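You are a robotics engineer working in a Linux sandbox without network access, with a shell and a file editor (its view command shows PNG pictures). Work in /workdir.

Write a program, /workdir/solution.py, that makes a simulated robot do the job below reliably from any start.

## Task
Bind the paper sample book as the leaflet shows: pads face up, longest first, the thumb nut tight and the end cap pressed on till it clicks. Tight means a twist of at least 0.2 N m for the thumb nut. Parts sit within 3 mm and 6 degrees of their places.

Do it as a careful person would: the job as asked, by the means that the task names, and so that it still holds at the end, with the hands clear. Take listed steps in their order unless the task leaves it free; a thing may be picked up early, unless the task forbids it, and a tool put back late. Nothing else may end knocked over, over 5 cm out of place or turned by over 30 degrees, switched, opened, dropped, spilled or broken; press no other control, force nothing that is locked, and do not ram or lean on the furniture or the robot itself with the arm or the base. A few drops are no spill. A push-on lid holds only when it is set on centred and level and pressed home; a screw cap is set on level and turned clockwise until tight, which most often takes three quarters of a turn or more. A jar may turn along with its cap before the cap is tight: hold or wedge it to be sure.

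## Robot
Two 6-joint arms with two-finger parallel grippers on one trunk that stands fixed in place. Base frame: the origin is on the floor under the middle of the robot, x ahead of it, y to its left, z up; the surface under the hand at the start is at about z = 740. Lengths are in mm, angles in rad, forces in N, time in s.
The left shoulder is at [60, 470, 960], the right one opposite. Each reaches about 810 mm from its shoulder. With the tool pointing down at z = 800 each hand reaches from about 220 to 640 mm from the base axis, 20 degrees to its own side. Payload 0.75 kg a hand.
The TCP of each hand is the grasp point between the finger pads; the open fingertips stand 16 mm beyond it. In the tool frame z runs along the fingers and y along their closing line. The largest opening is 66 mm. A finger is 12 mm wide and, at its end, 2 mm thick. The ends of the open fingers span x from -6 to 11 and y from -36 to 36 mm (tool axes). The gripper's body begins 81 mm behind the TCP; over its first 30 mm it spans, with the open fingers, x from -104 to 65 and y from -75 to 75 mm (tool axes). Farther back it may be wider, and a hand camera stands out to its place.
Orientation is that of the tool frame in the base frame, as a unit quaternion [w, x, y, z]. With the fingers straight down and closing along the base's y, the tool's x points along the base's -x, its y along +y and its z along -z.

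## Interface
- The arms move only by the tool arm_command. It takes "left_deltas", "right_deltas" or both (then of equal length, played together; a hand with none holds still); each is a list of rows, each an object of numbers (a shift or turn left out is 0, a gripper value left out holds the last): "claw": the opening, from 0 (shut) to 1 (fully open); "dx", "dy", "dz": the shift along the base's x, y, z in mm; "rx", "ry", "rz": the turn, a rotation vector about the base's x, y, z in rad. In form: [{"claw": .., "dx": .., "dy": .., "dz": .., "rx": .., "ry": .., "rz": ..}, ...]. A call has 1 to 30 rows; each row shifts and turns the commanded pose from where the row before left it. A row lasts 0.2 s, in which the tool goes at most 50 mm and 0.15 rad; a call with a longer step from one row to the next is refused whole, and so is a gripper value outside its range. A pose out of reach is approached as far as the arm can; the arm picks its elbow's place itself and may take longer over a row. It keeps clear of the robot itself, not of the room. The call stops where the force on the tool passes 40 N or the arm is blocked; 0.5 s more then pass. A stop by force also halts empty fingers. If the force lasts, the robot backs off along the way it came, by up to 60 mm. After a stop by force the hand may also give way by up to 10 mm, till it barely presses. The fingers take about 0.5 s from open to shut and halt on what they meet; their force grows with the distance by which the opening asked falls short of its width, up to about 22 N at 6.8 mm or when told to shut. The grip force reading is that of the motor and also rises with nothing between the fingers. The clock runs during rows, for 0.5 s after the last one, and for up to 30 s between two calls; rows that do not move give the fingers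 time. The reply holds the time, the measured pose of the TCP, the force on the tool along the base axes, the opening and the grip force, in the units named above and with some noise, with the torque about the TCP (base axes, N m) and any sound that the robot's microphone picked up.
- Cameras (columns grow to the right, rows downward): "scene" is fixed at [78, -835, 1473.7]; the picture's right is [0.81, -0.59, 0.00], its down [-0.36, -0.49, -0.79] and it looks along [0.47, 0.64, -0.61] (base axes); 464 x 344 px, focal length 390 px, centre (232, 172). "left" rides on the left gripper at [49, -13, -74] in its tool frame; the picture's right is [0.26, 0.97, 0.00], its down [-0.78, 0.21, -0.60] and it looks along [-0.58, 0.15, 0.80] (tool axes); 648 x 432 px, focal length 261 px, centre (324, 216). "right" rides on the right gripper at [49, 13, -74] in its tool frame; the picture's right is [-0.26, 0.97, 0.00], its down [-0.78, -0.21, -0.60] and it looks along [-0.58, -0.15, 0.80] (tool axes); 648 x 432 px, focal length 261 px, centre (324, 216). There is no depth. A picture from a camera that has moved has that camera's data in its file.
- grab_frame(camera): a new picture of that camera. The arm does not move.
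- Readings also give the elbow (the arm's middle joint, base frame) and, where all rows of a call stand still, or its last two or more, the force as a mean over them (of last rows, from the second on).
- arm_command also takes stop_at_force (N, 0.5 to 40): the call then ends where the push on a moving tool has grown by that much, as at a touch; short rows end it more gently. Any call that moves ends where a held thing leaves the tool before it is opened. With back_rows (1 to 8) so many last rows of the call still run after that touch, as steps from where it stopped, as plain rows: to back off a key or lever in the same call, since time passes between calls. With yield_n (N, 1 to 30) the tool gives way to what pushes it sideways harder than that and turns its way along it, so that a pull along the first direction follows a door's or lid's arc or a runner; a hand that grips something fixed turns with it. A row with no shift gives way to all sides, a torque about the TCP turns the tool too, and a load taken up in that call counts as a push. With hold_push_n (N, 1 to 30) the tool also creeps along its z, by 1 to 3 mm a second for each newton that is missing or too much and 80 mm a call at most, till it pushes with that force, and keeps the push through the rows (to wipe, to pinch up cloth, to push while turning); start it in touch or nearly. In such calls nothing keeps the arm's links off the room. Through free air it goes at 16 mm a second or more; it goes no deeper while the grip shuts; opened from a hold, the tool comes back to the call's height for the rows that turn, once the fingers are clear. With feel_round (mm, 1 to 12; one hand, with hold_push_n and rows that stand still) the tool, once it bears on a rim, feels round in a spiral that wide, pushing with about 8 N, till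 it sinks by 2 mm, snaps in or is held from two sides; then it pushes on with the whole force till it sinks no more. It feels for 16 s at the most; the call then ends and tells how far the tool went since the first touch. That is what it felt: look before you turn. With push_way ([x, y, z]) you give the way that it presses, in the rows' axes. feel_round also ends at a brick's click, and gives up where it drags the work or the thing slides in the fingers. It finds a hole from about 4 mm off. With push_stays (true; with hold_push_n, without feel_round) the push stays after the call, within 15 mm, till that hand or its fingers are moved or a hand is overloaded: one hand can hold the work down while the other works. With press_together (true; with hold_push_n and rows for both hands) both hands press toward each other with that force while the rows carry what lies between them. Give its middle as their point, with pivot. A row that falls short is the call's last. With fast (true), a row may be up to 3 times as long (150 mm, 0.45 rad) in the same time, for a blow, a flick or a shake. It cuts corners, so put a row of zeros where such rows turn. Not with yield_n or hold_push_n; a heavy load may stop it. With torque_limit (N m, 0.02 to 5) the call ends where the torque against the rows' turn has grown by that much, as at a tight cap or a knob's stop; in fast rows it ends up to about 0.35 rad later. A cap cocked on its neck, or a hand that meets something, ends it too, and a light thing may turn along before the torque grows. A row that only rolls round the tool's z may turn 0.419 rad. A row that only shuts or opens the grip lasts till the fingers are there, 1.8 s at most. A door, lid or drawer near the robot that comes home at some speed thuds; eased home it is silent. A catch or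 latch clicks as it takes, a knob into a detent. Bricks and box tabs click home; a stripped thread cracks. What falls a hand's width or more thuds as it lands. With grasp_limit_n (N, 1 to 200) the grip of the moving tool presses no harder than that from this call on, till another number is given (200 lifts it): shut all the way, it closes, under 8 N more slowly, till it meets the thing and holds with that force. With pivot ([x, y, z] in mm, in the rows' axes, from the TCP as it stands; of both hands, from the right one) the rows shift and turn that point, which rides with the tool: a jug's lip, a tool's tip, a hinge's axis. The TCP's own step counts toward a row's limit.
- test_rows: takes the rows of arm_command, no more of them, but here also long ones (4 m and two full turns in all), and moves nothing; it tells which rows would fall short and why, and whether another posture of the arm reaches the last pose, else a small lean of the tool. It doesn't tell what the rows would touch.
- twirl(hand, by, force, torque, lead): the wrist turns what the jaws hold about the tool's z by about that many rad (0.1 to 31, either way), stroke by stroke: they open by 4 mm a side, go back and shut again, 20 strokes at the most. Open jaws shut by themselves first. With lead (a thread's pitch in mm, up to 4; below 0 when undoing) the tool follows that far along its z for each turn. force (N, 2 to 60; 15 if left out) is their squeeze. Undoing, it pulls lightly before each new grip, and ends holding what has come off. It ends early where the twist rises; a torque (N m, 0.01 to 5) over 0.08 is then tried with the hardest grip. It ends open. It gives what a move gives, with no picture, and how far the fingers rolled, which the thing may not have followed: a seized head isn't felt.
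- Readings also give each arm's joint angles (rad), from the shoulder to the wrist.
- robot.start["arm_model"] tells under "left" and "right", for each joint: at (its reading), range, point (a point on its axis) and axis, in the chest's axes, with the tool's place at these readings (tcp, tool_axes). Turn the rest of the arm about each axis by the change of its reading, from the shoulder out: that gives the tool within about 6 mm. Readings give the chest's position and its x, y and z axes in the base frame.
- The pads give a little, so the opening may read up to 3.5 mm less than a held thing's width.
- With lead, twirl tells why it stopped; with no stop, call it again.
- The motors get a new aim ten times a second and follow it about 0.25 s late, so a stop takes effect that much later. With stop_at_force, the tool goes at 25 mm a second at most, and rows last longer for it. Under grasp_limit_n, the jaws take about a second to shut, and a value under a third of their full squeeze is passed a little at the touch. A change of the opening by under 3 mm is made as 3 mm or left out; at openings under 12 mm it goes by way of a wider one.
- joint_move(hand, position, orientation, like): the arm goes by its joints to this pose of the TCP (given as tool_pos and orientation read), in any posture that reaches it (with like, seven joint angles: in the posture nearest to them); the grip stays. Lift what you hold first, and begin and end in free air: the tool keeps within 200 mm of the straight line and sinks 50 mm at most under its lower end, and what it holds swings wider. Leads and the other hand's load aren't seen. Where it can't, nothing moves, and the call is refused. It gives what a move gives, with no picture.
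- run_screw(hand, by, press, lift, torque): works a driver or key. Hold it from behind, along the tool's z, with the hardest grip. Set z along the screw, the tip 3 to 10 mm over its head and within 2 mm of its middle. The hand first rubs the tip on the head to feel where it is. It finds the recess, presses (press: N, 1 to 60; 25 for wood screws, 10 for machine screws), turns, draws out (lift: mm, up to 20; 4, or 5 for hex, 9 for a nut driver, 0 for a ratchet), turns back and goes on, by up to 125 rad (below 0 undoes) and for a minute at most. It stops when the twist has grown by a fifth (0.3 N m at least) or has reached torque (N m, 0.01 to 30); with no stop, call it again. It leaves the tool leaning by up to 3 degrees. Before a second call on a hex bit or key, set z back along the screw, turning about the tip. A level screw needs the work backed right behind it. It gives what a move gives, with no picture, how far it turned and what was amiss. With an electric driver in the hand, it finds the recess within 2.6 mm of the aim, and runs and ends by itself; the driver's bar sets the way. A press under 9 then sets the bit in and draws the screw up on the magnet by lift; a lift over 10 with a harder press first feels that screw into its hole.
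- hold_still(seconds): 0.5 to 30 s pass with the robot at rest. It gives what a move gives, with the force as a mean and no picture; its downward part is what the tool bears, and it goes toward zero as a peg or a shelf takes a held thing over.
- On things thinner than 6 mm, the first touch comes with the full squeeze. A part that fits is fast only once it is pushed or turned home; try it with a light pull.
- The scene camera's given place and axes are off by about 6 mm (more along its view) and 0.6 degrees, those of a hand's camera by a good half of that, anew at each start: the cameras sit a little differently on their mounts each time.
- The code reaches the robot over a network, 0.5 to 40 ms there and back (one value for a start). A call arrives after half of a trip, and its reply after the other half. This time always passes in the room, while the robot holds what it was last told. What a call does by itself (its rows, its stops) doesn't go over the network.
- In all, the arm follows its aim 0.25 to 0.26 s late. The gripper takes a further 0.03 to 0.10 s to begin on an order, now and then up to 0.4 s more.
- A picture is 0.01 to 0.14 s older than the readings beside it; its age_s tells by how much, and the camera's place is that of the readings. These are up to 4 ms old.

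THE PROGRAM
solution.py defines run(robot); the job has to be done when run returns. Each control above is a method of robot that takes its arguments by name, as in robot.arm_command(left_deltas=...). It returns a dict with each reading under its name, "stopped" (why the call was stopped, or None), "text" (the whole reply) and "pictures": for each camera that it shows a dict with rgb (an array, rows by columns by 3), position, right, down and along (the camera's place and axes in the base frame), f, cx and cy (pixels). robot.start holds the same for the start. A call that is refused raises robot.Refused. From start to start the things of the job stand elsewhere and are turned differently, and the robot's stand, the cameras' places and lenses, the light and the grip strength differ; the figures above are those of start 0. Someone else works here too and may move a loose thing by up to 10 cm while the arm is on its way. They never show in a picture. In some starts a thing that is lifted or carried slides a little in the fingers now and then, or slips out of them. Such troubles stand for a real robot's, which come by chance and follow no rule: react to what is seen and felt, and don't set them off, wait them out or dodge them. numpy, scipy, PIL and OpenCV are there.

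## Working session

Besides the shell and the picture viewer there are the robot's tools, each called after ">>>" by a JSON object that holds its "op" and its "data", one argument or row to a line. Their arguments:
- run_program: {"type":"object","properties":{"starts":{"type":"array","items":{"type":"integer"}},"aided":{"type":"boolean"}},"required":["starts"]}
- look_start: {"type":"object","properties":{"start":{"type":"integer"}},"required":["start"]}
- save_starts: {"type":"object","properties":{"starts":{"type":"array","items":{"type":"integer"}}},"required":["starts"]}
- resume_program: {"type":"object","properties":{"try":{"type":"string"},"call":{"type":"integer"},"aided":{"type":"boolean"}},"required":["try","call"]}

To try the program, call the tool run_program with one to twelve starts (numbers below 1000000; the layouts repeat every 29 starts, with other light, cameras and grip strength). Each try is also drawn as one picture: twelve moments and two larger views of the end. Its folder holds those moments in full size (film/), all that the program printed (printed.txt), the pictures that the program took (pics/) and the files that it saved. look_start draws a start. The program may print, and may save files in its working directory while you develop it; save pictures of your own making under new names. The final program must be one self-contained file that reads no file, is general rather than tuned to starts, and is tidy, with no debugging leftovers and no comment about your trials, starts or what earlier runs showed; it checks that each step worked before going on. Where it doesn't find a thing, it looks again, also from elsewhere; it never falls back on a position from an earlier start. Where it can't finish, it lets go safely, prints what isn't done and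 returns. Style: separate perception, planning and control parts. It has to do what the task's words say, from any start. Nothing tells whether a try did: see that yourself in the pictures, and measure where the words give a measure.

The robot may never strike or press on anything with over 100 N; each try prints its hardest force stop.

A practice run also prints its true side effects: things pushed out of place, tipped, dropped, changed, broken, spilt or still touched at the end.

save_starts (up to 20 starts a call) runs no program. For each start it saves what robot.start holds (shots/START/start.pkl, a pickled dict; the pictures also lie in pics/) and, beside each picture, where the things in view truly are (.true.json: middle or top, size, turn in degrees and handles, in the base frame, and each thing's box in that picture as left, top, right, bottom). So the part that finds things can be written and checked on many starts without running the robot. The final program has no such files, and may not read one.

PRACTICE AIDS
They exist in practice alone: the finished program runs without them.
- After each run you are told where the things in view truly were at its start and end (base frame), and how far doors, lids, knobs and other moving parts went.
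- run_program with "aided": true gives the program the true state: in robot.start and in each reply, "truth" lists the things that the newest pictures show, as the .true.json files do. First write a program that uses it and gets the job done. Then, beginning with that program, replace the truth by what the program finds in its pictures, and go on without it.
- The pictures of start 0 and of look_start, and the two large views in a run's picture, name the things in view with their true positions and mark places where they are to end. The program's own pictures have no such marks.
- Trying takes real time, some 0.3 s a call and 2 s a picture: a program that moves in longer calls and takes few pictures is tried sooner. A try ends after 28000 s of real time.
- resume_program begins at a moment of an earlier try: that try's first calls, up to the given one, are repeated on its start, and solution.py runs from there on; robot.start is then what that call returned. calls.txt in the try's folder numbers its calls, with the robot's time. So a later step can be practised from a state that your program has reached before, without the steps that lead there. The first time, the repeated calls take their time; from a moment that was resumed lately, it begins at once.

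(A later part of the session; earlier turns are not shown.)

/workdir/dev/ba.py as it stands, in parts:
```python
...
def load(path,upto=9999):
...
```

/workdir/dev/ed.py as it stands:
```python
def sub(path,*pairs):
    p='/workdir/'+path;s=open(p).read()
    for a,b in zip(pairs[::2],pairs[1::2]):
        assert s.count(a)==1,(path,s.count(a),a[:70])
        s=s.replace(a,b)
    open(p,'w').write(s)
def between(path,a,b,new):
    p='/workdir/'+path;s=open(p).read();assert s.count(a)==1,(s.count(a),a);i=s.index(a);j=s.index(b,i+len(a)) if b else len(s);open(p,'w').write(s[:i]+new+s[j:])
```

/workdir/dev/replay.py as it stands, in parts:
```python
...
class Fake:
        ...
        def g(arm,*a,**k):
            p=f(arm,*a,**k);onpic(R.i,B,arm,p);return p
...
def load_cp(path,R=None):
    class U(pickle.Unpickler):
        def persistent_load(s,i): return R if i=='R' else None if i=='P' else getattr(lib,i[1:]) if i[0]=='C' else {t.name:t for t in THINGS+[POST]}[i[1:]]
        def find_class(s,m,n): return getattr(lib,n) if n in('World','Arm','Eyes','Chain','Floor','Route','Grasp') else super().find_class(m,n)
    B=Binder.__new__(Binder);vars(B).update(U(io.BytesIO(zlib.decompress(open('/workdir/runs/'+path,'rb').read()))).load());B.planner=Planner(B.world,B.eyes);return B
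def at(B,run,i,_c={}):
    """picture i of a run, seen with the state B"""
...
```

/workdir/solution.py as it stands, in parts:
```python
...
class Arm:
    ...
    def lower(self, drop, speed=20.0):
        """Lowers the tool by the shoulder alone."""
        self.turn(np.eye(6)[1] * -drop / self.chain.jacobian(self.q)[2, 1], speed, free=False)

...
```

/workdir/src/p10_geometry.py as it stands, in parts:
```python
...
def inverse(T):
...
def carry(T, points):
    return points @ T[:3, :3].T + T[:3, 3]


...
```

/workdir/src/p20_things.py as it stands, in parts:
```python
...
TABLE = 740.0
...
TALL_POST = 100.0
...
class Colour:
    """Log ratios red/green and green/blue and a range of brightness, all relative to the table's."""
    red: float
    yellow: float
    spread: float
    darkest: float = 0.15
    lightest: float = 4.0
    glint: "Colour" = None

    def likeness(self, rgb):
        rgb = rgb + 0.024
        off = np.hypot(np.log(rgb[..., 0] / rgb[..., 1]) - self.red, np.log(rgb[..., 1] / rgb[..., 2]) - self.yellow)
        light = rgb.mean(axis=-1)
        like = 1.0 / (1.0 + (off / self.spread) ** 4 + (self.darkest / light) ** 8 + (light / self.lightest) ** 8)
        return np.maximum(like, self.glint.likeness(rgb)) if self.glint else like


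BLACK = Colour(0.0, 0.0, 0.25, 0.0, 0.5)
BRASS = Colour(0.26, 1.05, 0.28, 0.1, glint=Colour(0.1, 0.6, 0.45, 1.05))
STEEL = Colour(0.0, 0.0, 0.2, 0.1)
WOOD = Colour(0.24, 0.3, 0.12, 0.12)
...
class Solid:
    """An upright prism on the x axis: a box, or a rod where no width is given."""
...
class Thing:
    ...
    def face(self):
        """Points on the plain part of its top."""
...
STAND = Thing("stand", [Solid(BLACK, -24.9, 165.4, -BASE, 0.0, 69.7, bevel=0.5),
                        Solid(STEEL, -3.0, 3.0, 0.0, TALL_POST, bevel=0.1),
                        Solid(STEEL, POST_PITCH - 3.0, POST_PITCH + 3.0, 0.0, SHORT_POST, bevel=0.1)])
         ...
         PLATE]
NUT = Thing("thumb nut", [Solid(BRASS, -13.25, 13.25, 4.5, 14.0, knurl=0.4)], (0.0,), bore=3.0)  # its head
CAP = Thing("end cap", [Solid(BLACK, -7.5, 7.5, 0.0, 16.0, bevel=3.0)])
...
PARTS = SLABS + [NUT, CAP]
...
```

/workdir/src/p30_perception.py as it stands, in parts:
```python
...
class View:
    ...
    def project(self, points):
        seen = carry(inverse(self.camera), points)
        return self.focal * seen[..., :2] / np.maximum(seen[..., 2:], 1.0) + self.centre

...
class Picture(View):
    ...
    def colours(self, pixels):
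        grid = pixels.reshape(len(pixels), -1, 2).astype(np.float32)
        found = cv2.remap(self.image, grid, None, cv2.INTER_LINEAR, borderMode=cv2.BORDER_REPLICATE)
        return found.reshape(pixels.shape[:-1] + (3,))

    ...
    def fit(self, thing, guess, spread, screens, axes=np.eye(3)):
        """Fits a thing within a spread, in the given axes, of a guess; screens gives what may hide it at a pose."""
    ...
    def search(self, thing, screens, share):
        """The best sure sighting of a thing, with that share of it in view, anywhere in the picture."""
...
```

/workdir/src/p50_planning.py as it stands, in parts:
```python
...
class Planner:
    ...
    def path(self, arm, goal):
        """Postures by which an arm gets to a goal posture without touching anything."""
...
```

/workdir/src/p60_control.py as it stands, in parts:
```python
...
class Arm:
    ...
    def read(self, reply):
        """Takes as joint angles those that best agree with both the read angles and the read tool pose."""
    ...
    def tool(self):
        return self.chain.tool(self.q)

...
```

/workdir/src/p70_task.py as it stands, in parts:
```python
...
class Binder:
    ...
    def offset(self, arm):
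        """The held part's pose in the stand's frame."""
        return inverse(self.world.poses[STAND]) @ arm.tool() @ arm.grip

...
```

```bash
cd /workdir; cat src/p70_task.py
```

```text
# =============================================================================
# The job: each step is tried, checked, and tried again where it went wrong.
# =============================================================================

PARKED = {"left": shift(290.0, 500.0, 1000.0) @ DOWN, "right": shift(290.0, -500.0, 1000.0) @ DOWN}
STROKE = 1.5 * np.pi  # an odd number of quarter turns, so that each new grip centres the nut the other way
TIGHT = 0.3  # N m; half as much again as is asked for, since the readings are rough


class Stuck(Exception):
    """The job cannot go on."""


class Binder:
    def __init__(self, robot):
        start = robot.start
        self.robot = robot
        self.world = World({hand: Chain(start["arm_model"][hand], start["chest position"]) for hand in PARKED})
        self.arms = {hand: Arm(robot, hand, self.world) for hand in PARKED}
        self.eyes = Eyes(robot, self.world, self.arms)
        self.planner = Planner(self.world, self.eyes)
        self.to_do = list(PARTS)

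    # ----- getting about -----

    def travel(self, arm, tool, slack=8.0):
        for _ in range(3):
            if all(arm.swing(q) for q in self.planner.path(arm, arm.chain.solve(tool)[0])):
                if length(difference(arm.tool(), tool)[:3]) > slack:
                    arm.move(tool, 120.0, free=False)
                return
            arm.move(self.planner.raised(arm.chain, arm.tool(), arm.tool()[2, 3] + 50.0), free=False)
        raise Stuck(f"the {arm.hand} arm's way is blocked")

    def rise(self, arm):
        """Goes straight up till the hand, and what it holds, is above the posts."""
        top = TABLE + BASE + TALL_POST + 36.0
        if arm.tool()[2, 3] < top - 3.0:
            arm.move(self.planner.raised(arm.chain, arm.tool(), top), 120.0, free=False)

    def park(self, arm):
        if length(arm.tool()[:3, 3] - PARKED[arm.hand][:3, 3]) > 60.0:
            self.travel(arm, PARKED[arm.hand], 50.0)

    def use(self, hand):
        """The arm to work with, once the other is out of its way."""
        for arm in self.arms.values():
            if arm.hand != hand:
                self.park(arm)
        return self.arms[hand]

    def let_go(self, arm, opening=FULL_OPENING):
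        arm.held = None
        arm.set_opening(opening)

    # ----- finding things -----

    def sweep(self, wanted, shifted=0.0, whole=False):
        """Looks over the table, strip by strip, till the wanted things are found."""
        taken = []
        for hand, tool in self.planner.sweep(shifted):
            arm = self.use(hand)
            self.travel(arm, tool, 50.0)
            picture = self.eyes.picture(arm)
            self.eyes.survey(arm, picture, THINGS)
            taken += [] if arm.held else [(arm, arm.q, picture)]
            if not whole and all(thing in self.world.poses for thing in wanted):
                break
        for arm, q, picture in taken:
            picture.camera = arm.chain.tool(q) @ self.world.mounts[arm.hand]
            self.eyes.floor.note(picture)

    def find(self, thing):
        for shifted in (0.0, 60.0, -45.0):
            if thing not in self.world.poses:
                self.sweep([thing], shifted)
        if thing not in self.world.poses:
            raise Stuck(f"the {thing.name} is nowhere to be seen")

    def looks(self, arm, thing, near=None, close=True):
        """Pictures that show a thing: a close one, then two from farther off and from different sides."""
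        if not arm.held and arm.opening < FULL_OPENING - 5.0:
            arm.set_opening(FULL_OPENING)
        tried = []
        for wide in (False, True, True)[not close:]:
            views = [T for T in self.planner.views(arm, thing, near, wide=wide)
                     if all(length(difference(T, other)[3:]) > 0.9 for other in tried)]
            if views:
                tried += views[:wide]
                self.travel(arm, views[0])
                picture = self.eyes.picture(arm)
                if self.eyes.locate(arm, picture, thing, strict=wide):
                    yield picture

    def inspect(self, arm, thing, near=None, close=True):
        """A picture that shows a thing; without one, the thing counts as lost."""
        picture = next(self.looks(arm, thing, near, close), None)
        if picture is None:
            self.world.forget(thing)
        return picture

    # ----- moving things -----

    def haul(self, arm, goal):
        """Moves against a drag, which makes the soft arm trail."""
        trail = arm.move(goal, 40.0, free=False)[:2]
        if 3.0 < length(trail) < 25.0:
            arm.move(shift(*-trail) @ goal, 40.0, free=False)

    def bring_stand(self):
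        """Makes sure that a hand reaches the posts."""
        for _ in range(5):
            self.find(STAND)
            if any(self.planner.can_bind(hand, self.world.poses[STAND]) for hand in self.arms):
                return
            plan = self.planner.drag()
            if plan is None:
                break
            arm = self.use(plan[0])
            if self.inspect(arm, STAND, plan[1]):
                plan = self.planner.drag()
                if plan and plan[0] == arm.hand:
                    self.drag_stand(arm, *plan[1:])
        raise Stuck("the stand's posts are out of reach")

    def drag_stand(self, arm, tool, step, end):
        arm.set_opening(24.0)
        self.travel(arm, backed(tool, HOVER))
        self.straddle(arm, tool)
        arm.set_opening(0.0)
        if arm.opening > POST.size[0] / 2:
            self.haul(arm, shift(*step) @ arm.tool())
            self.world.put(STAND, end, [5.0, 5.0, 1.0, 0.01, 0.01, 0.5])
        arm.set_opening(24.0)
        arm.move(backed(arm.tool(), HOVER), free=False)
        self.inspect(arm, STAND)

    def look_round(self, arm, part, near):
        """A picture of a part, in which its neighbours and the rests about it are found too."""
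        picture = self.inspect(arm, part, near)
        if picture:
            self.eyes.survey(arm, picture, [thing for thing in self.world.poses if thing is not part])
            self.eyes.rails = picture.rails()
        return picture

    def pull(self, part, waiting):
        """Slides a part to where it can be taken, with the fingertips on its top."""
        touch = self.planner.fingertips_on(part)
        if touch is None:
            raise Stuck(f"the {part.name} is out of reach")
        arm, before = self.use(touch[0]), self.world.poses[part]
        if not self.look_round(arm, part, touch[1]) or length(difference(self.world.poses[part], before)[:2]) > 20.0:
            return
        plan = self.planner.pull(part, waiting)
        if plan and plan.blocker:
            self.attempt(plan.blocker, (*waiting, part))
        elif plan and plan.hand == arm.hand:
            arm.set_opening(20.0)
            self.travel(arm, shift(z=25.0) @ plan.tool)
            arm.move(shift(z=8.0) @ plan.tool, 50.0)
            arm.move(shift(z=-3.0) @ plan.tool, 30.0, free=False)
            self.haul(arm, shift(*plan.step) @ shift(z=-9.0) @ plan.tool)
            arm.move(shift(z=30.0) @ arm.tool(), free=False)
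            self.world.put(part, shift(*plan.step) @ self.world.poses[part], [8.0, 8.0, 1.0, 0.01, 0.01, 0.1])
            self.planner.setbacks.pop(part, None)
            self.inspect(arm, part)

    def approach(self, arm, part, route, to_posts):
        """Goes over a part and looks at it and its neighbours from there; gives the route that then holds."""
        if not self.look_round(arm, part, self.world.poses[part] @ route.grasp.tool):
            return None
        for _ in range(3):
            route = self.planner.route(part, [arm.hand], to_posts, route.grasp)
            if route is None:
                break
            hover = backed(self.world.poses[part] @ route.grasp.tool, HOVER)
            gap = difference(hover, arm.tool())
            if length(gap[:3]) < 25.0 and length(gap[3:]) < 0.2:
                break
            self.travel(arm, hover)
            if not self.eyes.locate(arm, self.eyes.picture(arm), part):
                break
        return route

    def straddle(self, arm, tool):
        """Brings the open fingers down round a part; tells whether they got there."""
        arm.move(backed(tool, 14.0))
        for _ in range(3):
            if length(arm.move(backed(tool, 7.0), 40.0)[:2]) < 2.0:
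                break
        high = arm.move(tool, 30.0, free=False)[2]
        if high > 1.0:
            arm.lower(min(high, 6.0))
        return (arm.tool() - tool)[2, 3] < 3.5

    def pick(self, arm, part, grasp):
        """Takes up a part; tells whether it sits in the fingers."""
        lay = self.world.poses[part]
        tool = lay @ grasp.tool
        if grasp.opening < arm.opening - 3.0:
            arm.set_opening(grasp.opening)
        if self.straddle(arm, tool):
            arm.set_opening(0.0)
            if -2.5 < grasp.width - arm.opening < 5.0:
                self.world.forget(part)
                self.world.floors[part] = TABLE
                arm.held, arm.grip = part, inverse(arm.tool()) @ lay
                arm.grip[1, 3] = inverse(grasp.tool)[1, 3]
                arm.move(self.planner.lifted(arm), free=False)
                if self.eyes.measure_grip(arm, self.eyes.picture(arm)) or part.body.round:
                    self.planner.setbacks.pop(part, None)
                    return True
                arm.move(tool, 40.0, free=False)
            self.let_go(arm, grasp.opening)
        arm.move(backed(tool, HOVER), free=False)
        self.world.put(part, lay, [8.0] * 3 + [0.1] * 3)
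        self.planner.setbacks.setdefault(part, []).append(grasp)
        return False

    def put_down(self, arm, spot):
        part = arm.held
        self.travel(arm, shift(z=35.0) @ spot @ inverse(arm.grip))
        self.eyes.measure_grip(arm, self.eyes.picture(arm))
        arm.move(shift(z=10.0) @ spot @ inverse(arm.grip))
        arm.move(shift(z=0.3) @ spot @ inverse(arm.grip), 30.0, free=False)
        self.world.put(part, arm.tool() @ arm.grip, [3.0] * 3 + [0.03] * 3)
        self.let_go(arm, arm.opening + 20.0)
        arm.move(backed(arm.tool(), HOVER), free=False)

    def set_aside(self, arm):
        """Puts the held part down on a free spot, so that it can be taken anew."""
        self.rise(arm)
        spot = self.planner.aside(self.use(arm.hand))
        if spot is None:
            raise Stuck(f"there is no room to put the {arm.held.name} down")
        self.put_down(arm, spot)

    # ----- binding -----

    def over_posts(self, arm, height, aside=(0.0, 0.0), turn=0.0):
        """The tool pose that has the held part in line with the posts, at a height over the base."""
        seat = self.world.poses[STAND] @ level(*aside, height, turn)
        if arm.held.body.round:
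            return self.planner.upright(arm.hand, seat[:3, 3], 0.0) @ shift(*-arm.grip[:3, 3])
        return seat @ inverse(arm.grip)

    def offset(self, arm):
        """The held part's pose in the stand's frame."""
        return inverse(self.world.poses[STAND]) @ arm.tool() @ arm.grip

    def on_post(self, arm, height=TALL_POST - 2.3, hole=0):
        """Whether the tall post passes through the held part, and one of its holes is below a height."""
        T = self.offset(arm)
        return (length(T[:2, 3]) < min(9.0, 0.45 * arm.held.size[1]) and slope(T) < 0.2
                and T[2, 3] + hole * POST_PITCH * T[2, 0] < height)

    def reached(self, arm, height, hole=0):
        """Looks whether the held part has got down the posts to a height, and where that has left the stand."""
        picture = self.eyes.picture(arm)
        self.eyes.measure_grip(arm, picture)
        self.eyes.follow_stand(arm, picture, self.offset(arm)[:2, 3] * self.on_post(arm))
        return self.on_post(arm, height + 2.2, hole)

    def aim(self, arm):
        """Sees the stand and the held part in one picture, from just beside the posts; tells whether it can go on."""
        for attempt in range(6):
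            tools = np.array([self.over_posts(arm, TALL_POST + high, far * way[:2])
                              for high in (22.0, 36.0) for far in (14.0, 28.0, 45.0) for way in circle(8)])
            views = self.planner.views(arm, STAND, self.over_posts(arm, TALL_POST), tools)
            if not views:
                break
            self.travel(arm, views[attempt % len(views)], 5.0)
            picture = self.eyes.picture(arm)
            self.eyes.measure_grip(arm, picture)
            if self.eyes.confirm(arm, picture, STAND):
                ends = [self.over_posts(arm, z) for z in (TALL_POST + 8.0, release_height(arm.held, arm.grip))]
                return np.isfinite(strain(arm.chain, np.array(ends), 8.0)).all()
            if attempt % 2:
                self.inspect(arm, STAND, close=False)
                self.find(STAND)
                self.use(arm.hand)
        return False

    def line_up(self, arm):
        """Brings the held part to where a turn of the shoulder alone sets it on the tall post."""
        goal, hole = self.over_posts(arm, TALL_POST), arm.grip[:3, 3]
        q = arm.chain.solve(goal)[0]
        q[1] += 8.0 / arm.chain.jacobian(q)[2, 1]
        low = TALL_POST + 8.0 - self.offset(arm)[2, 3]
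        if low > 0.0:
            arm.move(shift(z=low + 4.0) @ arm.tool(), free=False)
        arm.move(arm.chain.tool(q), 60.0)
        for allowed in np.linspace(0.5, 1.0, 5):
            wrist = arm.turns_to(goal, hole) * [0, 0, 0, 1, 1, 1]
            miss = length(arm.chain.jacobian(arm.q)[:3] @ wrist)
            if miss > 3.5 or self.offset(arm)[2, 3] < TALL_POST + 2.5:
                arm.move(arm.chain.tool(q), 30.0)
            elif miss > allowed:
                arm.turn(wrist)
            else:
                break

    def mount(self, arm):
        """Gets the held part's hole onto the tall post: by sight, and by feel where that is not enough."""
        for _ in range(3):
            if not self.aim(arm):
                return False
            self.line_up(arm)
            arm.lower(self.offset(arm)[2, 3] - TALL_POST + 4.5)
            if self.reached(arm, TALL_POST - 4.5):
                return True
            arm.feel_round()
            if self.reached(arm, TALL_POST - 4.5):
                return True
            self.rise(arm)
        return False

    def thread(self, arm):
        """Brings a pad, the cover or the plate from the tall post's tip down both posts."""
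        bottom = release_height(arm.held, arm.grip)
        past = max(SHORT_POST - 5.0, bottom - 1.0)
        for turn in (0.0, 0.0, 0.02, -0.02, 0.04, -0.04):
            if self.on_post(arm, past, 1):
                break
            arm.move(self.over_posts(arm, SHORT_POST + 4.0, turn=turn), 50.0, free=False)
            arm.move(self.over_posts(arm, past, turn=turn), 20.0, free=False)
            if self.reached(arm, past, 1):
                break
        else:
            return False
        arm.move(self.over_posts(arm, release_height(arm.held, arm.grip)), 50.0, free=False)
        return True

    def slip_on(self, arm):
        """Brings the nut down to just over the thread."""
        if not self.on_post(arm, THREAD_START + 12.0):
            arm.move(self.over_posts(arm, THREAD_START + 2.0), 30.0, free=False)
        return True

    def press_on(self, arm):
        """Presses the cap home, harder and harder till it clicks."""
        arm.lower(max(0.0, self.offset(arm)[2, 3] - SEATS[CAP]))
        for force in (10.0, 16.0, 23.0, 30.0):
            if "snap" not in arm.heard:
                arm.press(force)
        return "snap" in arm.heard

    def regrip(self, arm, nut):
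        """Shuts the fingers on the nut where it is seen near a guess, in the stand's frame; gives that pose."""
        for _ in range(3):
            picture = self.eyes.picture(arm)
            self.eyes.follow_stand(arm, picture)
            seen = self.eyes.on_stand(arm, picture, NUT, nut, [2.0, 2.0, 3.0] + [0.005] * 3)
            nut = nut if seen is None else shift(*seen[:3, 3])
            goal = self.planner.upright(arm.hand, carry(self.world.poses[STAND] @ nut, NUT_GRIP * UP), arm.q[5])
            if np.abs(difference(goal, arm.tool())[:3]).max() < 1.5:
                break
            arm.move(goal, 30.0)
        arm.relax(0.3)
        arm.set_opening(0.0)
        return nut if NUT.size[0] - arm.opening < 8.0 else None

    def stroke(self, arm, friction):
        """Turns the nut clockwise through one stroke, in small steps while it bears; tells whether it is tight."""
        while arm.q[5] < STROKE / 2 - 0.1 and not arm.roll(STROKE / 2 - arm.q[5], torque_limit=0.12):
            twists = []
            while arm.q[5] < STROKE / 2 + 0.45 and (len(twists) < 4 or np.mean(twists[-4:]) > 0.1):
                arm.roll(0.03)
                twists.append(arm.twist() - friction)
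                if sum(twists[-3:]) / 3 > TIGHT or sum(twists[-12:]) / 12 > 0.8 * TIGHT:
                    return True
                if len(twists) > 30:
                    return False
        return False

    def tighten(self, arm):
        """Screws down the nut that lies loose on the thread; tells whether it was there."""
        nut, frictions = shift(z=THREAD_START), []
        for _ in range(20):
            arm.relax()
            arm.roll(-STROKE / 2 - arm.q[5], 0.4)
            frictions.append(-arm.twist())
            nut = self.regrip(arm, nut)
            tight = nut is not None and self.stroke(arm, max(0.0, np.mean(frictions)))
            seated = tight and nut[2, 3] < SEATS[NUT] + 2.5
            if tight and not seated:  # it binds on the thread: back off and start it anew
                arm.roll(-STROKE / 2 - arm.q[5])
            self.let_go(arm, NUT.size[0] + 18.0)
            if seated or nut is None:
                return seated
        raise Stuck("the thumb nut does not get tight")

    def check_seat(self, arm, part):
        """Looks whether a pad, the cover or the plate lies in its place on the stand."""
        seat = self.eyes.bound[part]
        for picture in self.looks(arm, STAND):
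            seen = self.eyes.on_stand(arm, picture, part, seat, [0.5, 0.5, 2.0, 0.02, 0.02, 0.02])
            if seen is not None:
                miss = difference(seen, seat)
                if length(miss[:2]) < 2.5 and abs(miss[2]) < 3.0 and length(miss[3:]) < 0.08:
                    return True
        return False

    def finish(self, arm):
        """Lets go of a part that is on the posts and sees it home; tells whether it is."""
        part = arm.held
        self.let_go(arm, part.size[1] + 19.0)
        self.eyes.bound[part] = shift(z=SEATS[part])
        home = self.tighten(arm) if part is NUT else part is not CAP or "snap" in arm.heard
        self.rise(arm)
        if home and (part.body.round or self.check_seat(arm, part)):
            return True
        self.world.put(part, self.world.poses[STAND] @ self.eyes.bound.pop(part), World.UNKNOWN)
        self.inspect(arm, part)
        return False

    def recover(self, arm):
        """Sees to a part that has left the fingers; tells whether it ends in its place."""
        if STAND in self.world.poses and self.on_post(arm):
            return self.finish(arm)
        part, last = arm.held, arm.tool() @ arm.grip
        self.let_go(arm)
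        self.world.put(part, level(*last[:2, 3], TABLE, heading(last)), World.UNKNOWN)
        self.inspect(arm, part)
        return False

    def attempt(self, part, waiting=()):
        """Takes a part one stage on: nearer, to a handier spot, or to its place; tells whether it is there.

        Where other parts are waiting for it to be out of their way, it goes to a free spot only.
        """
        self.bring_stand()
        self.find(part)
        route = self.planner.route(part, list(self.arms), not waiting)
        if route is None:
            self.pull(part, waiting)
            return False
        arm = self.use(route.hand)
        route = self.approach(arm, part, route, not waiting)
        if route is None or not self.pick(arm, part, route.grasp):
            return False
        if route.spot is not None:
            self.put_down(arm, route.spot)
            return False
        arm.heard = ""
        if self.mount(arm) and {NUT: self.slip_on, CAP: self.press_on}.get(part, self.thread)(arm):
            return self.finish(arm)
        self.set_aside(arm)
        return False

    def bind(self, part):
        for _ in range(16):
            try:
                home = self.attempt(part)
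            except Dropped as drop:
                home = self.recover(*drop.args)
            if home:
                return
        raise Stuck(f"the {part.name} would not go on")

    def work(self):
        self.sweep(THINGS, whole=True)
        while self.to_do:
            self.bind(self.to_do[0])
            del self.to_do[0]

    def withdraw(self):
        """Puts down what is still held and takes the hands away."""
        for arm in self.arms.values():
            with suppress(Stuck, Dropped):
                if arm.held:
                    self.set_aside(arm)
            with suppress(Stuck, Dropped):
                self.rise(arm)
                self.park(arm)


def run(robot):
    binder = Binder(robot)
    try:
        binder.work()
    except Stuck as trouble:
        print(f"Stopped, because {trouble}. Not done: {', '.join(part.name for part in binder.to_do)}.")
    else:
        print("The book is bound.")
    finally:
        binder.withdraw()
```

```bash
cd /workdir/dev; cat h5.py; echo ------; cat h2.py; echo -----; cat t3.py; echo ----; cat replay.py; cat lib.py; ls /workdir/runs; nproc; df -h /workdir
```

```text
from replay import *
ims=[]
for run,i,hold in [('025_start0',719,0),('025_start0',738,0),('025_start0',745,1),('025_start0',748,1),('025_start6',795,1),('025_start6',799,1)]:
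    B=load_cp(f'{run}/cp_thumb.pkl');B.world.floors={**dict.fromkeys(PARTS,TABLE),STAND:754.}
    arm,p=at(B,run,i)
    if hold:
        arm.held=NUT;arm.grip=inverse(B.planner.grasps[NUT][4].tool);t=arm.tool();g=p.fit(NUT,t@arm.grip,[2.5,.8,2.5,.015,.02,.015],lambda T:[],t[:3,:3])
    else: g=p.search(NUT,lambda T:[],.3)
    print(run,i,g and np.array([g.share,g.score,g.matched[g.edges.outline].mean(),g.spill,g.marks]))
    u=p.project(carry(g.pose,NUT.body.middle)).round().astype(int);im=draw(p,[g],3,False);ims.append(im[max(0,3*u[1]-180):,3*u[0]-200:][:360,:400])
    f=p.colours(p.project(carry(g.pose,NUT.face())));print(f.mean(0),BRASS.likeness(f).mean())
sheet(ims,3)
------
"""sweep quality over logged runs, from the pictures directly"""
from replay import *
import re
def sweep(run):
    L=pickle.load(open(f'/workdir/runs/{run}/log.pkl','rb'));R=Fake(run);B=Binder(R)
    end=int(re.search(r'#(\d+) +checkpoint white',open(f'/workdir/runs/{run}/notes.txt').read()).group(1))
    ms=[];cor=World.correct
    def c2(s,H,su,Rr,gate=np.inf):
        if gate==45: ms.append(su@np.linalg.solve(H@s.P@H.T+Rr,su))
        return cor(s,H,su,Rr,gate)
    World.correct=c2
    for i in range(1,end+1):
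        if L[i][0]=='grab_frame':
            arm,p=at(B,run,i,{run:L});B.eyes.survey(arm,p,THINGS)
    World.correct=cor
    TR=truth_at(int(run.split('start')[1])%29);ks=[t for t in TR if t in B.world.poses]
    A=np.array([carry(B.world.poses[t],t.body.middle) for t in ks]);C=np.array([carry(TR[t],t.body.middle) for t in ks])
    a=A[:,0]+1j*A[:,1];c=C[:,0]+1j*C[:,1];rot=np.sum((c-c.mean())*np.conj(a-a.mean()));rot/=abs(rot)
    e=np.abs((a-a.mean())*rot-(c-c.mean()));z=A[:,2]-C[:,2]
    print(run,len(B.world.poses),'xy',np.percentile(e,[50,100]).round(1),'off',np.round(a.mean()-c.mean()),round(np.degrees(np.angle(rot)),1),'z',' '.join(f'{t.name[:3]}{v:.0f}' for t,v in zip(ks,z) if abs(v)>2),'m',np.percentile(ms,[50,90]).round(),'fails',sum(m>45 for m in ms),'missing',[t.name[:3] for t in THINGS if t not in B.world.poses],flush=True)
for r in sorted(glob.glob('/workdir/runs/02[15]*')): sweep(r.split('/')[-1])
-----
from lib import *
import collections
ims=[];stat=collections.defaultdict(list);t0=time.time();N=0
for s in range(29):
    st=start(s);tr=truth_at(s)
    for h in('left','right'):
        sh=st['pictures'][h];pic=Picture(sh,camT(sh),np.percentile(sh['rgb'][:150],70,axis=(0,1)).astype(np.float32));pic.balance()
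        f=pic.fit_fingers(qT(st,h),st[h+'_grip_width']);pic.mask_fingers(f.pose,st[h+'_grip_width']);S=[];N+=1;bad=False
        for th in THINGS:
            g=pic.search(th,lambda T:[],.8);S.append(g)
            vis=pic.shows(carry(tr[th],th.face())).mean() if th in tr else -1
            if g:
                if th in tr:
                    d=length(carry(g.pose,th.body.middle)[:2]-carry(tr[th],th.body.middle)[:2]);a=abs(wrap(heading(g.pose)-heading(tr[th])))
                    if th is PLATE: a=min(a,np.pi-a)
                    ok=d<70 and(th.body.round or a<.3)
                    if not ok: print('FALSE',s,h,th.name,int(d),round(a,2),np.array([g.share,g.score,g.marks]),g.pose[:3,3]);bad=True
                    stat[th.name].append('T' if ok else 'F')
                    if ok: stat[th.name+'_s'].append([g.score,g.marks])
                else: print('extra',s,h,th.name,g.pose[:3,3],np.array([g.share,g.score,g.marks]))
            elif vis>.95: stat[th.name].append('m');print('miss',s,h,th.name,int(length(tr[th][:3,3]-pic.eye)))
        if bad: ims.append(draw(pic,S,1))
for th in THINGS: print(th.name,collections.Counter(stat[th.name]),np.percentile(stat[th.name+'_s'],[10,50],axis=0).T.ravel() if stat[th.name+'_s'] else '')
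print((time.time()-t0)/N)
if ims: sheet(ims[:6],2)
----
"""replay a logged run through the current sources; hooks may be added by the importer"""
from lib import *
import lib,os
class Done(BaseException): pass
class Fake:
    class Refused(Exception): pass
    def __init__(s,run,stop=10**9):
        s.L=pickle.load(open(f'/workdir/runs/{run}/log.pkl','rb'));s.i=0;s.start=s.L[0][2];s.stop=stop
    def __getattr__(s,name):
        def call(**kw):
            s.i+=1
            if s.i>=len(s.L) or s.i>s.stop: raise Done
            n,k,r,_=s.L[s.i]
            if n!=name: print('diverged at',s.i,name,n);raise Done
            if isinstance(r,str): raise s.Refused(r)
            return r
        return call
def replay(run,stop=10**9,onpic=None,cp=None):
    import re
    R=Fake(run,stop)
    if cp:
        R.i=int(re.search(r'#(\d+) +checkpoint '+cp,open(f'/workdir/runs/{run}/notes.txt').read()).group(1));B=load_cp(f'{run}/cp_{cp}.pkl',R)
        B.work=lambda:[B.bind(p) for p in PARTS if p not in B.eyes.bound]
    else: B=Binder(R)
    lib.note=lib.checkpoint=lambda *a:None
    if onpic:
        f=B.eyes.picture
        def g(arm,*a,**k):
            p=f(arm,*a,**k);onpic(R.i,B,arm,p);return p
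        B.eyes.picture=g
    try: B.work()
    except (Done,Stuck): pass
    return B
import io,zlib
def load_cp(path,R=None):
    class U(pickle.Unpickler):
        def persistent_load(s,i): return R if i=='R' else None if i=='P' else getattr(lib,i[1:]) if i[0]=='C' else {t.name:t for t in THINGS+[POST]}[i[1:]]
        def find_class(s,m,n): return getattr(lib,n) if n in('World','Arm','Eyes','Chain','Floor','Route','Grasp') else super().find_class(m,n)
    B=Binder.__new__(Binder);vars(B).update(U(io.BytesIO(zlib.decompress(open('/workdir/runs/'+path,'rb').read()))).load());B.planner=Planner(B.world,B.eyes);return B
def at(B,run,i,_c={}):
    """picture i of a run, seen with the state B"""
    if run not in _c: _c[run]=pickle.load(open(f'/workdir/runs/{run}/log.pkl','rb'))
    L=_c[run];hand=L[i][1]['camera'];arm=B.arms[hand]
    j=max(k for k in range(i) if isinstance(L[k][2],dict) and hand+'_tool_pos' in L[k][2]);arm.read(L[j][2])
    class R:
        def grab_frame(s,**k): return L[i][2]
    B.eyes.robot=R();return arm,B.eyes.picture(arm)
import glob,pickle,json,sys,time
for _f in sorted(glob.glob('/workdir/src/p*.py')): exec(compile(open(_f).read(),_f,'exec'))
np.set_printoptions(precision=2,suppress=True,linewidth=170)
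def qT(r,h):
    q=r[h+'_orientation'];return pose(Rotation.from_quat([q[1],q[2],q[3],q[0]]).as_matrix(),r[h+'_tool_pos'])
def camT(p): return from_axes([p['right'],p['down'],p['along']],p['position'])
def start(s): return pickle.load(open(f'/workdir/shots/{s}/start.pkl','rb'))
def true_poses(things):
    out={}
    for t in things:
        for th in THINGS:
            if t['name'].split()[0]==th.name.split()[0] or (th is STAND and 'stand' in t['name']):
                T=level(*t['centre'],np.radians(t['yaw']))@shift(-th.body.middle[0]);T[2,3]=t['foot_top_z'][0]-th.body.low[2];out[th]=T
    return out
def truth_at(s):
    return true_poses([t for c in('scene','left','right') for t in json.load(open(f'/workdir/shots/{s}/pics/000_{c}.true.json'))['things']])
def draw(pic,sights,scale=2,mask=True):
    im=np.clip(pic.image*170,0,255).astype(np.uint8)
    if mask: im[pic.clear==0,2]=np.maximum(im[pic.clear==0,2],80)
    im=cv2.resize(im,None,fx=scale,fy=scale,interpolation=cv2.INTER_CUBIC)[:,:,::-1].copy()
    for f in sights:
        if f is None: continue
        for u,m in zip(pic.project(carry(f.pose,f.edges.points)),f.matched):
            cv2.circle(im,tuple(np.round((u+.5)*scale-.5).astype(int).tolist()),1,(0,255,0) if m else (0,0,255),-1)
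    return im
def sheet(ims,cols,out='/workdir/v/m.png'):
    ims=list(ims)
    while len(ims)%cols: ims.append(ims[0]*0)
    cv2.imwrite(out,np.vstack([np.hstack(ims[i:i+cols]) for i in range(0,len(ims),cols)]))
002_start1
004_start0
005_start0
006_start0
006_start5
007_start0
007_start5
007_start7
007_start9
008_start0
008_start11
008_start12
008_start5
008_start7
008_start9
009_start5
010_start0
011_start0
012_start17
013_start17
014_start17
015_start17
016_start17
017_start17
018_start17
019_start17
020_start17
021_start1
021_start17
021_start2
021_start4
022_start17
023_start0
023_start17
023_start3
023_start6
024_start17
025_start0
025_start12
025_start18
025_start27
025_start3
025_start6
2
Filesystem      Size  Used Avail Use% Mounted on
/dev/vda        252G  5.1G   77G   7% /
```

```bash
cd /workdir/dev; cat > c1.py <<'E'
from replay import *
import re
def lr(c):
    c=c+.024;return np.c_[np.log(c[:,0]/c[:,1]),np.log(c[:,1]/c[:,2]),c.mean(1)]
for run in ['025_start0','025_start6','025_start12','025_start18','021_start17','023_start17']:
    d=f'/workdir/runs/{run}'
    if not os.path.exists(d+'/cp_thumb.pkl'): continue
    N=open(d+'/notes.txt').read();i0=int(re.search(r'#(\d+) +checkpoint thumb',N).group(1))
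    L=pickle.load(open(d+'/log.pkl','rb'))
    ids=[i for i in range(i0,min(len(L),i0+60)) if L[i][0]=='grab_frame'][:7]
    for i in ids:
        try:
            B=load_cp(f'{run}/cp_thumb.pkl');B.world.floors={**dict.fromkeys(PARTS,TABLE),STAND:754.}
            arm,p=at(B,run,i,{run:L})
        except Exception as e: print(run,e);break
        if arm.opening<30:
            arm.held=NUT;arm.grip=inverse(B.planner.grasps[NUT][4].tool);t=arm.tool();g=p.fit(NUT,t@arm.grip,[2.5,.8,2.5,.015,.02,.015],lambda T:[],t[:3,:3])
        else: g=p.search(NUT,lambda T:[],.3)
        if g:
            f=p.colours(p.project(carry(g.pose,NUT.face())));v=lr(f)
            print(run,i,int(arm.opening),np.percentile(v,[10,50,90],axis=0).T.ravel(),round(BRASS.likeness(f).mean(),2),round(g.score,2))
        else: print(run,i,None)
E
python3 c1.py
```

```text
025_start0 715 65 [0.26 0.27 0.28 1.1  1.17 1.21 0.48 0.49 0.5 ] 0.95 1.0
025_start0 719 65 [0.26 0.27 0.29 1.23 1.33 1.46 0.3  0.31 0.32] 0.49 0.59
025_start0 726 23 [0.26 0.29 0.33 1.26 1.44 1.63 0.15 0.18 0.24] 0.3 0.13
025_start0 730 23 [0.25 0.27 0.36 1.04 1.25 1.58 0.13 0.24 0.64] 0.61 0.47
025_start0 738 66 [0.25 0.26 0.28 1.16 1.24 1.31 0.33 0.37 0.4 ] 0.78 0.8
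025_start0 745 22 [0.26 0.29 0.31 1.26 1.45 1.65 0.21 0.23 0.3 ] 0.29 0.33
025_start0 748 22 [0.25 0.27 0.3  1.25 1.37 1.52 0.25 0.27 0.31] 0.42 0.55
025_start6 753 66 [0.26 0.26 0.27 1.08 1.11 1.14 0.49 0.51 0.55] 1.0 0.98
025_start6 'NoneType' object has no attribute 'hold_still'
025_start12 598 None
025_start12 603 66 [0.26 0.27 0.28 0.96 1.   1.05 0.44 0.45 0.46] 1.0 1.0
025_start12 610 22 [-0.01  0.23  0.26  0.    0.72  1.06  0.42  0.49  1.03] 0.44 0.39
025_start12 615 22 [-0.03  0.19  0.24 -0.01  0.76  1.02  0.57  0.68  1.11] 0.43 0.35
025_start12 624 66 [0.24 0.25 0.26 1.1  1.14 1.2  0.39 0.4  0.41] 0.97 0.97
025_start12 631 22 [0.24 0.25 0.27 1.17 1.22 1.32 0.28 0.3  0.33] 0.8 0.98
025_start12 635 22 [0.24 0.25 0.27 1.13 1.19 1.27 0.28 0.3  0.36] 0.89 1.0
025_start18 569 None
025_start18 574 66 [0.25 0.25 0.26 1.01 1.03 1.04 0.51 0.55 0.59] 1.0 0.95
025_start18 577 66 [0.25 0.26 0.26 1.02 1.04 1.06 0.48 0.51 0.58] 1.0 0.97
025_start18 584 24 [0.26 0.26 0.27 1.02 1.11 1.15 0.34 0.36 0.51] 0.99 0.97
025_start18 588 24 [0.26 0.26 0.27 1.18 1.2  1.24 0.29 0.3  0.35] 0.91 0.95
025_start18 592 24 [0.26 0.27 0.27 1.17 1.2  1.23 0.29 0.3  0.35] 0.91 0.97
025_start18 597 None
021_start17 'Arm' object has no attribute 'swaying'
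```

```bash
cd /workdir/dev; python3 - <<'E'
from ed import *
sub('src/p20_things.py',
'''    glint: "Colour" = None
''','''    also: "Colour" = None  # another look of the same stuff
''',
'''        return np.maximum(like, self.glint.likeness(rgb)) if self.glint else like''',
'''        return np.maximum(like, self.also.likeness(rgb)) if self.also else like''',
'''BRASS = Colour(0.26, 1.05, 0.28, 0.1, glint=Colour(0.1, 0.6, 0.45, 1.05))
''','''BRASS = Colour(0.26, 1.05, 0.28, 0.1, also=Colour(0.1, 0.6, 0.45, 1.05))  # it may glint
SHADED_BRASS = Colour(0.27, 1.4, 0.3, 0.08, also=BRASS)
''',
'Solid(BRASS, -13.25','Solid(SHADED_BRASS, -13.25')
sub('src/p70_task.py',
'''            arm.lower(self.offset(arm)[2, 3] - TALL_POST + 4.5)
''','''            arm.lower(self.offset(arm)[2, 3] - TALL_POST + 4.5)
            short = self.offset(arm)[2, 3] - TALL_POST
            if short > 0.8:  # the joint's friction has held it back
                arm.lower(2.0 * short + 9.0)
''')
E
python3 h5.py | tail -14; cd ..; ./mk.sh; python3 -c "import ast;ast.parse(open('solution.py').read())"; cat mk.sh
```

```text
025_start0 719 [1.   0.95 0.95 0.02 1.  ]
[0.45 0.34 0.07] 0.48797396
025_start0 738 [1.   0.84 0.84 0.1  1.  ]
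[0.53 0.4  0.1 ] 0.78722316
025_start0 745 [0.59 1.   1.   0.14 0.49]
[0.35 0.26 0.04] 0.29955703
025_start0 748 [0.59 1.   1.   0.15 0.47]
[0.4  0.3  0.06] 0.4185189
025_start6 795 [0.56 0.97 0.97 0.18 0.44]
[0.38 0.28 0.05] 0.3516683
025_start6 799 [0.56 1.   1.   0.33 1.  ]
[0.39 0.29 0.06] 0.40326038
#!/bin/bash
cd /workdir; cat src/p*.py dev/trace.py $1 > solution.py; python3 -m py_compile solution.py; python3 -m pyflakes solution.py 2>/dev/null | head
```

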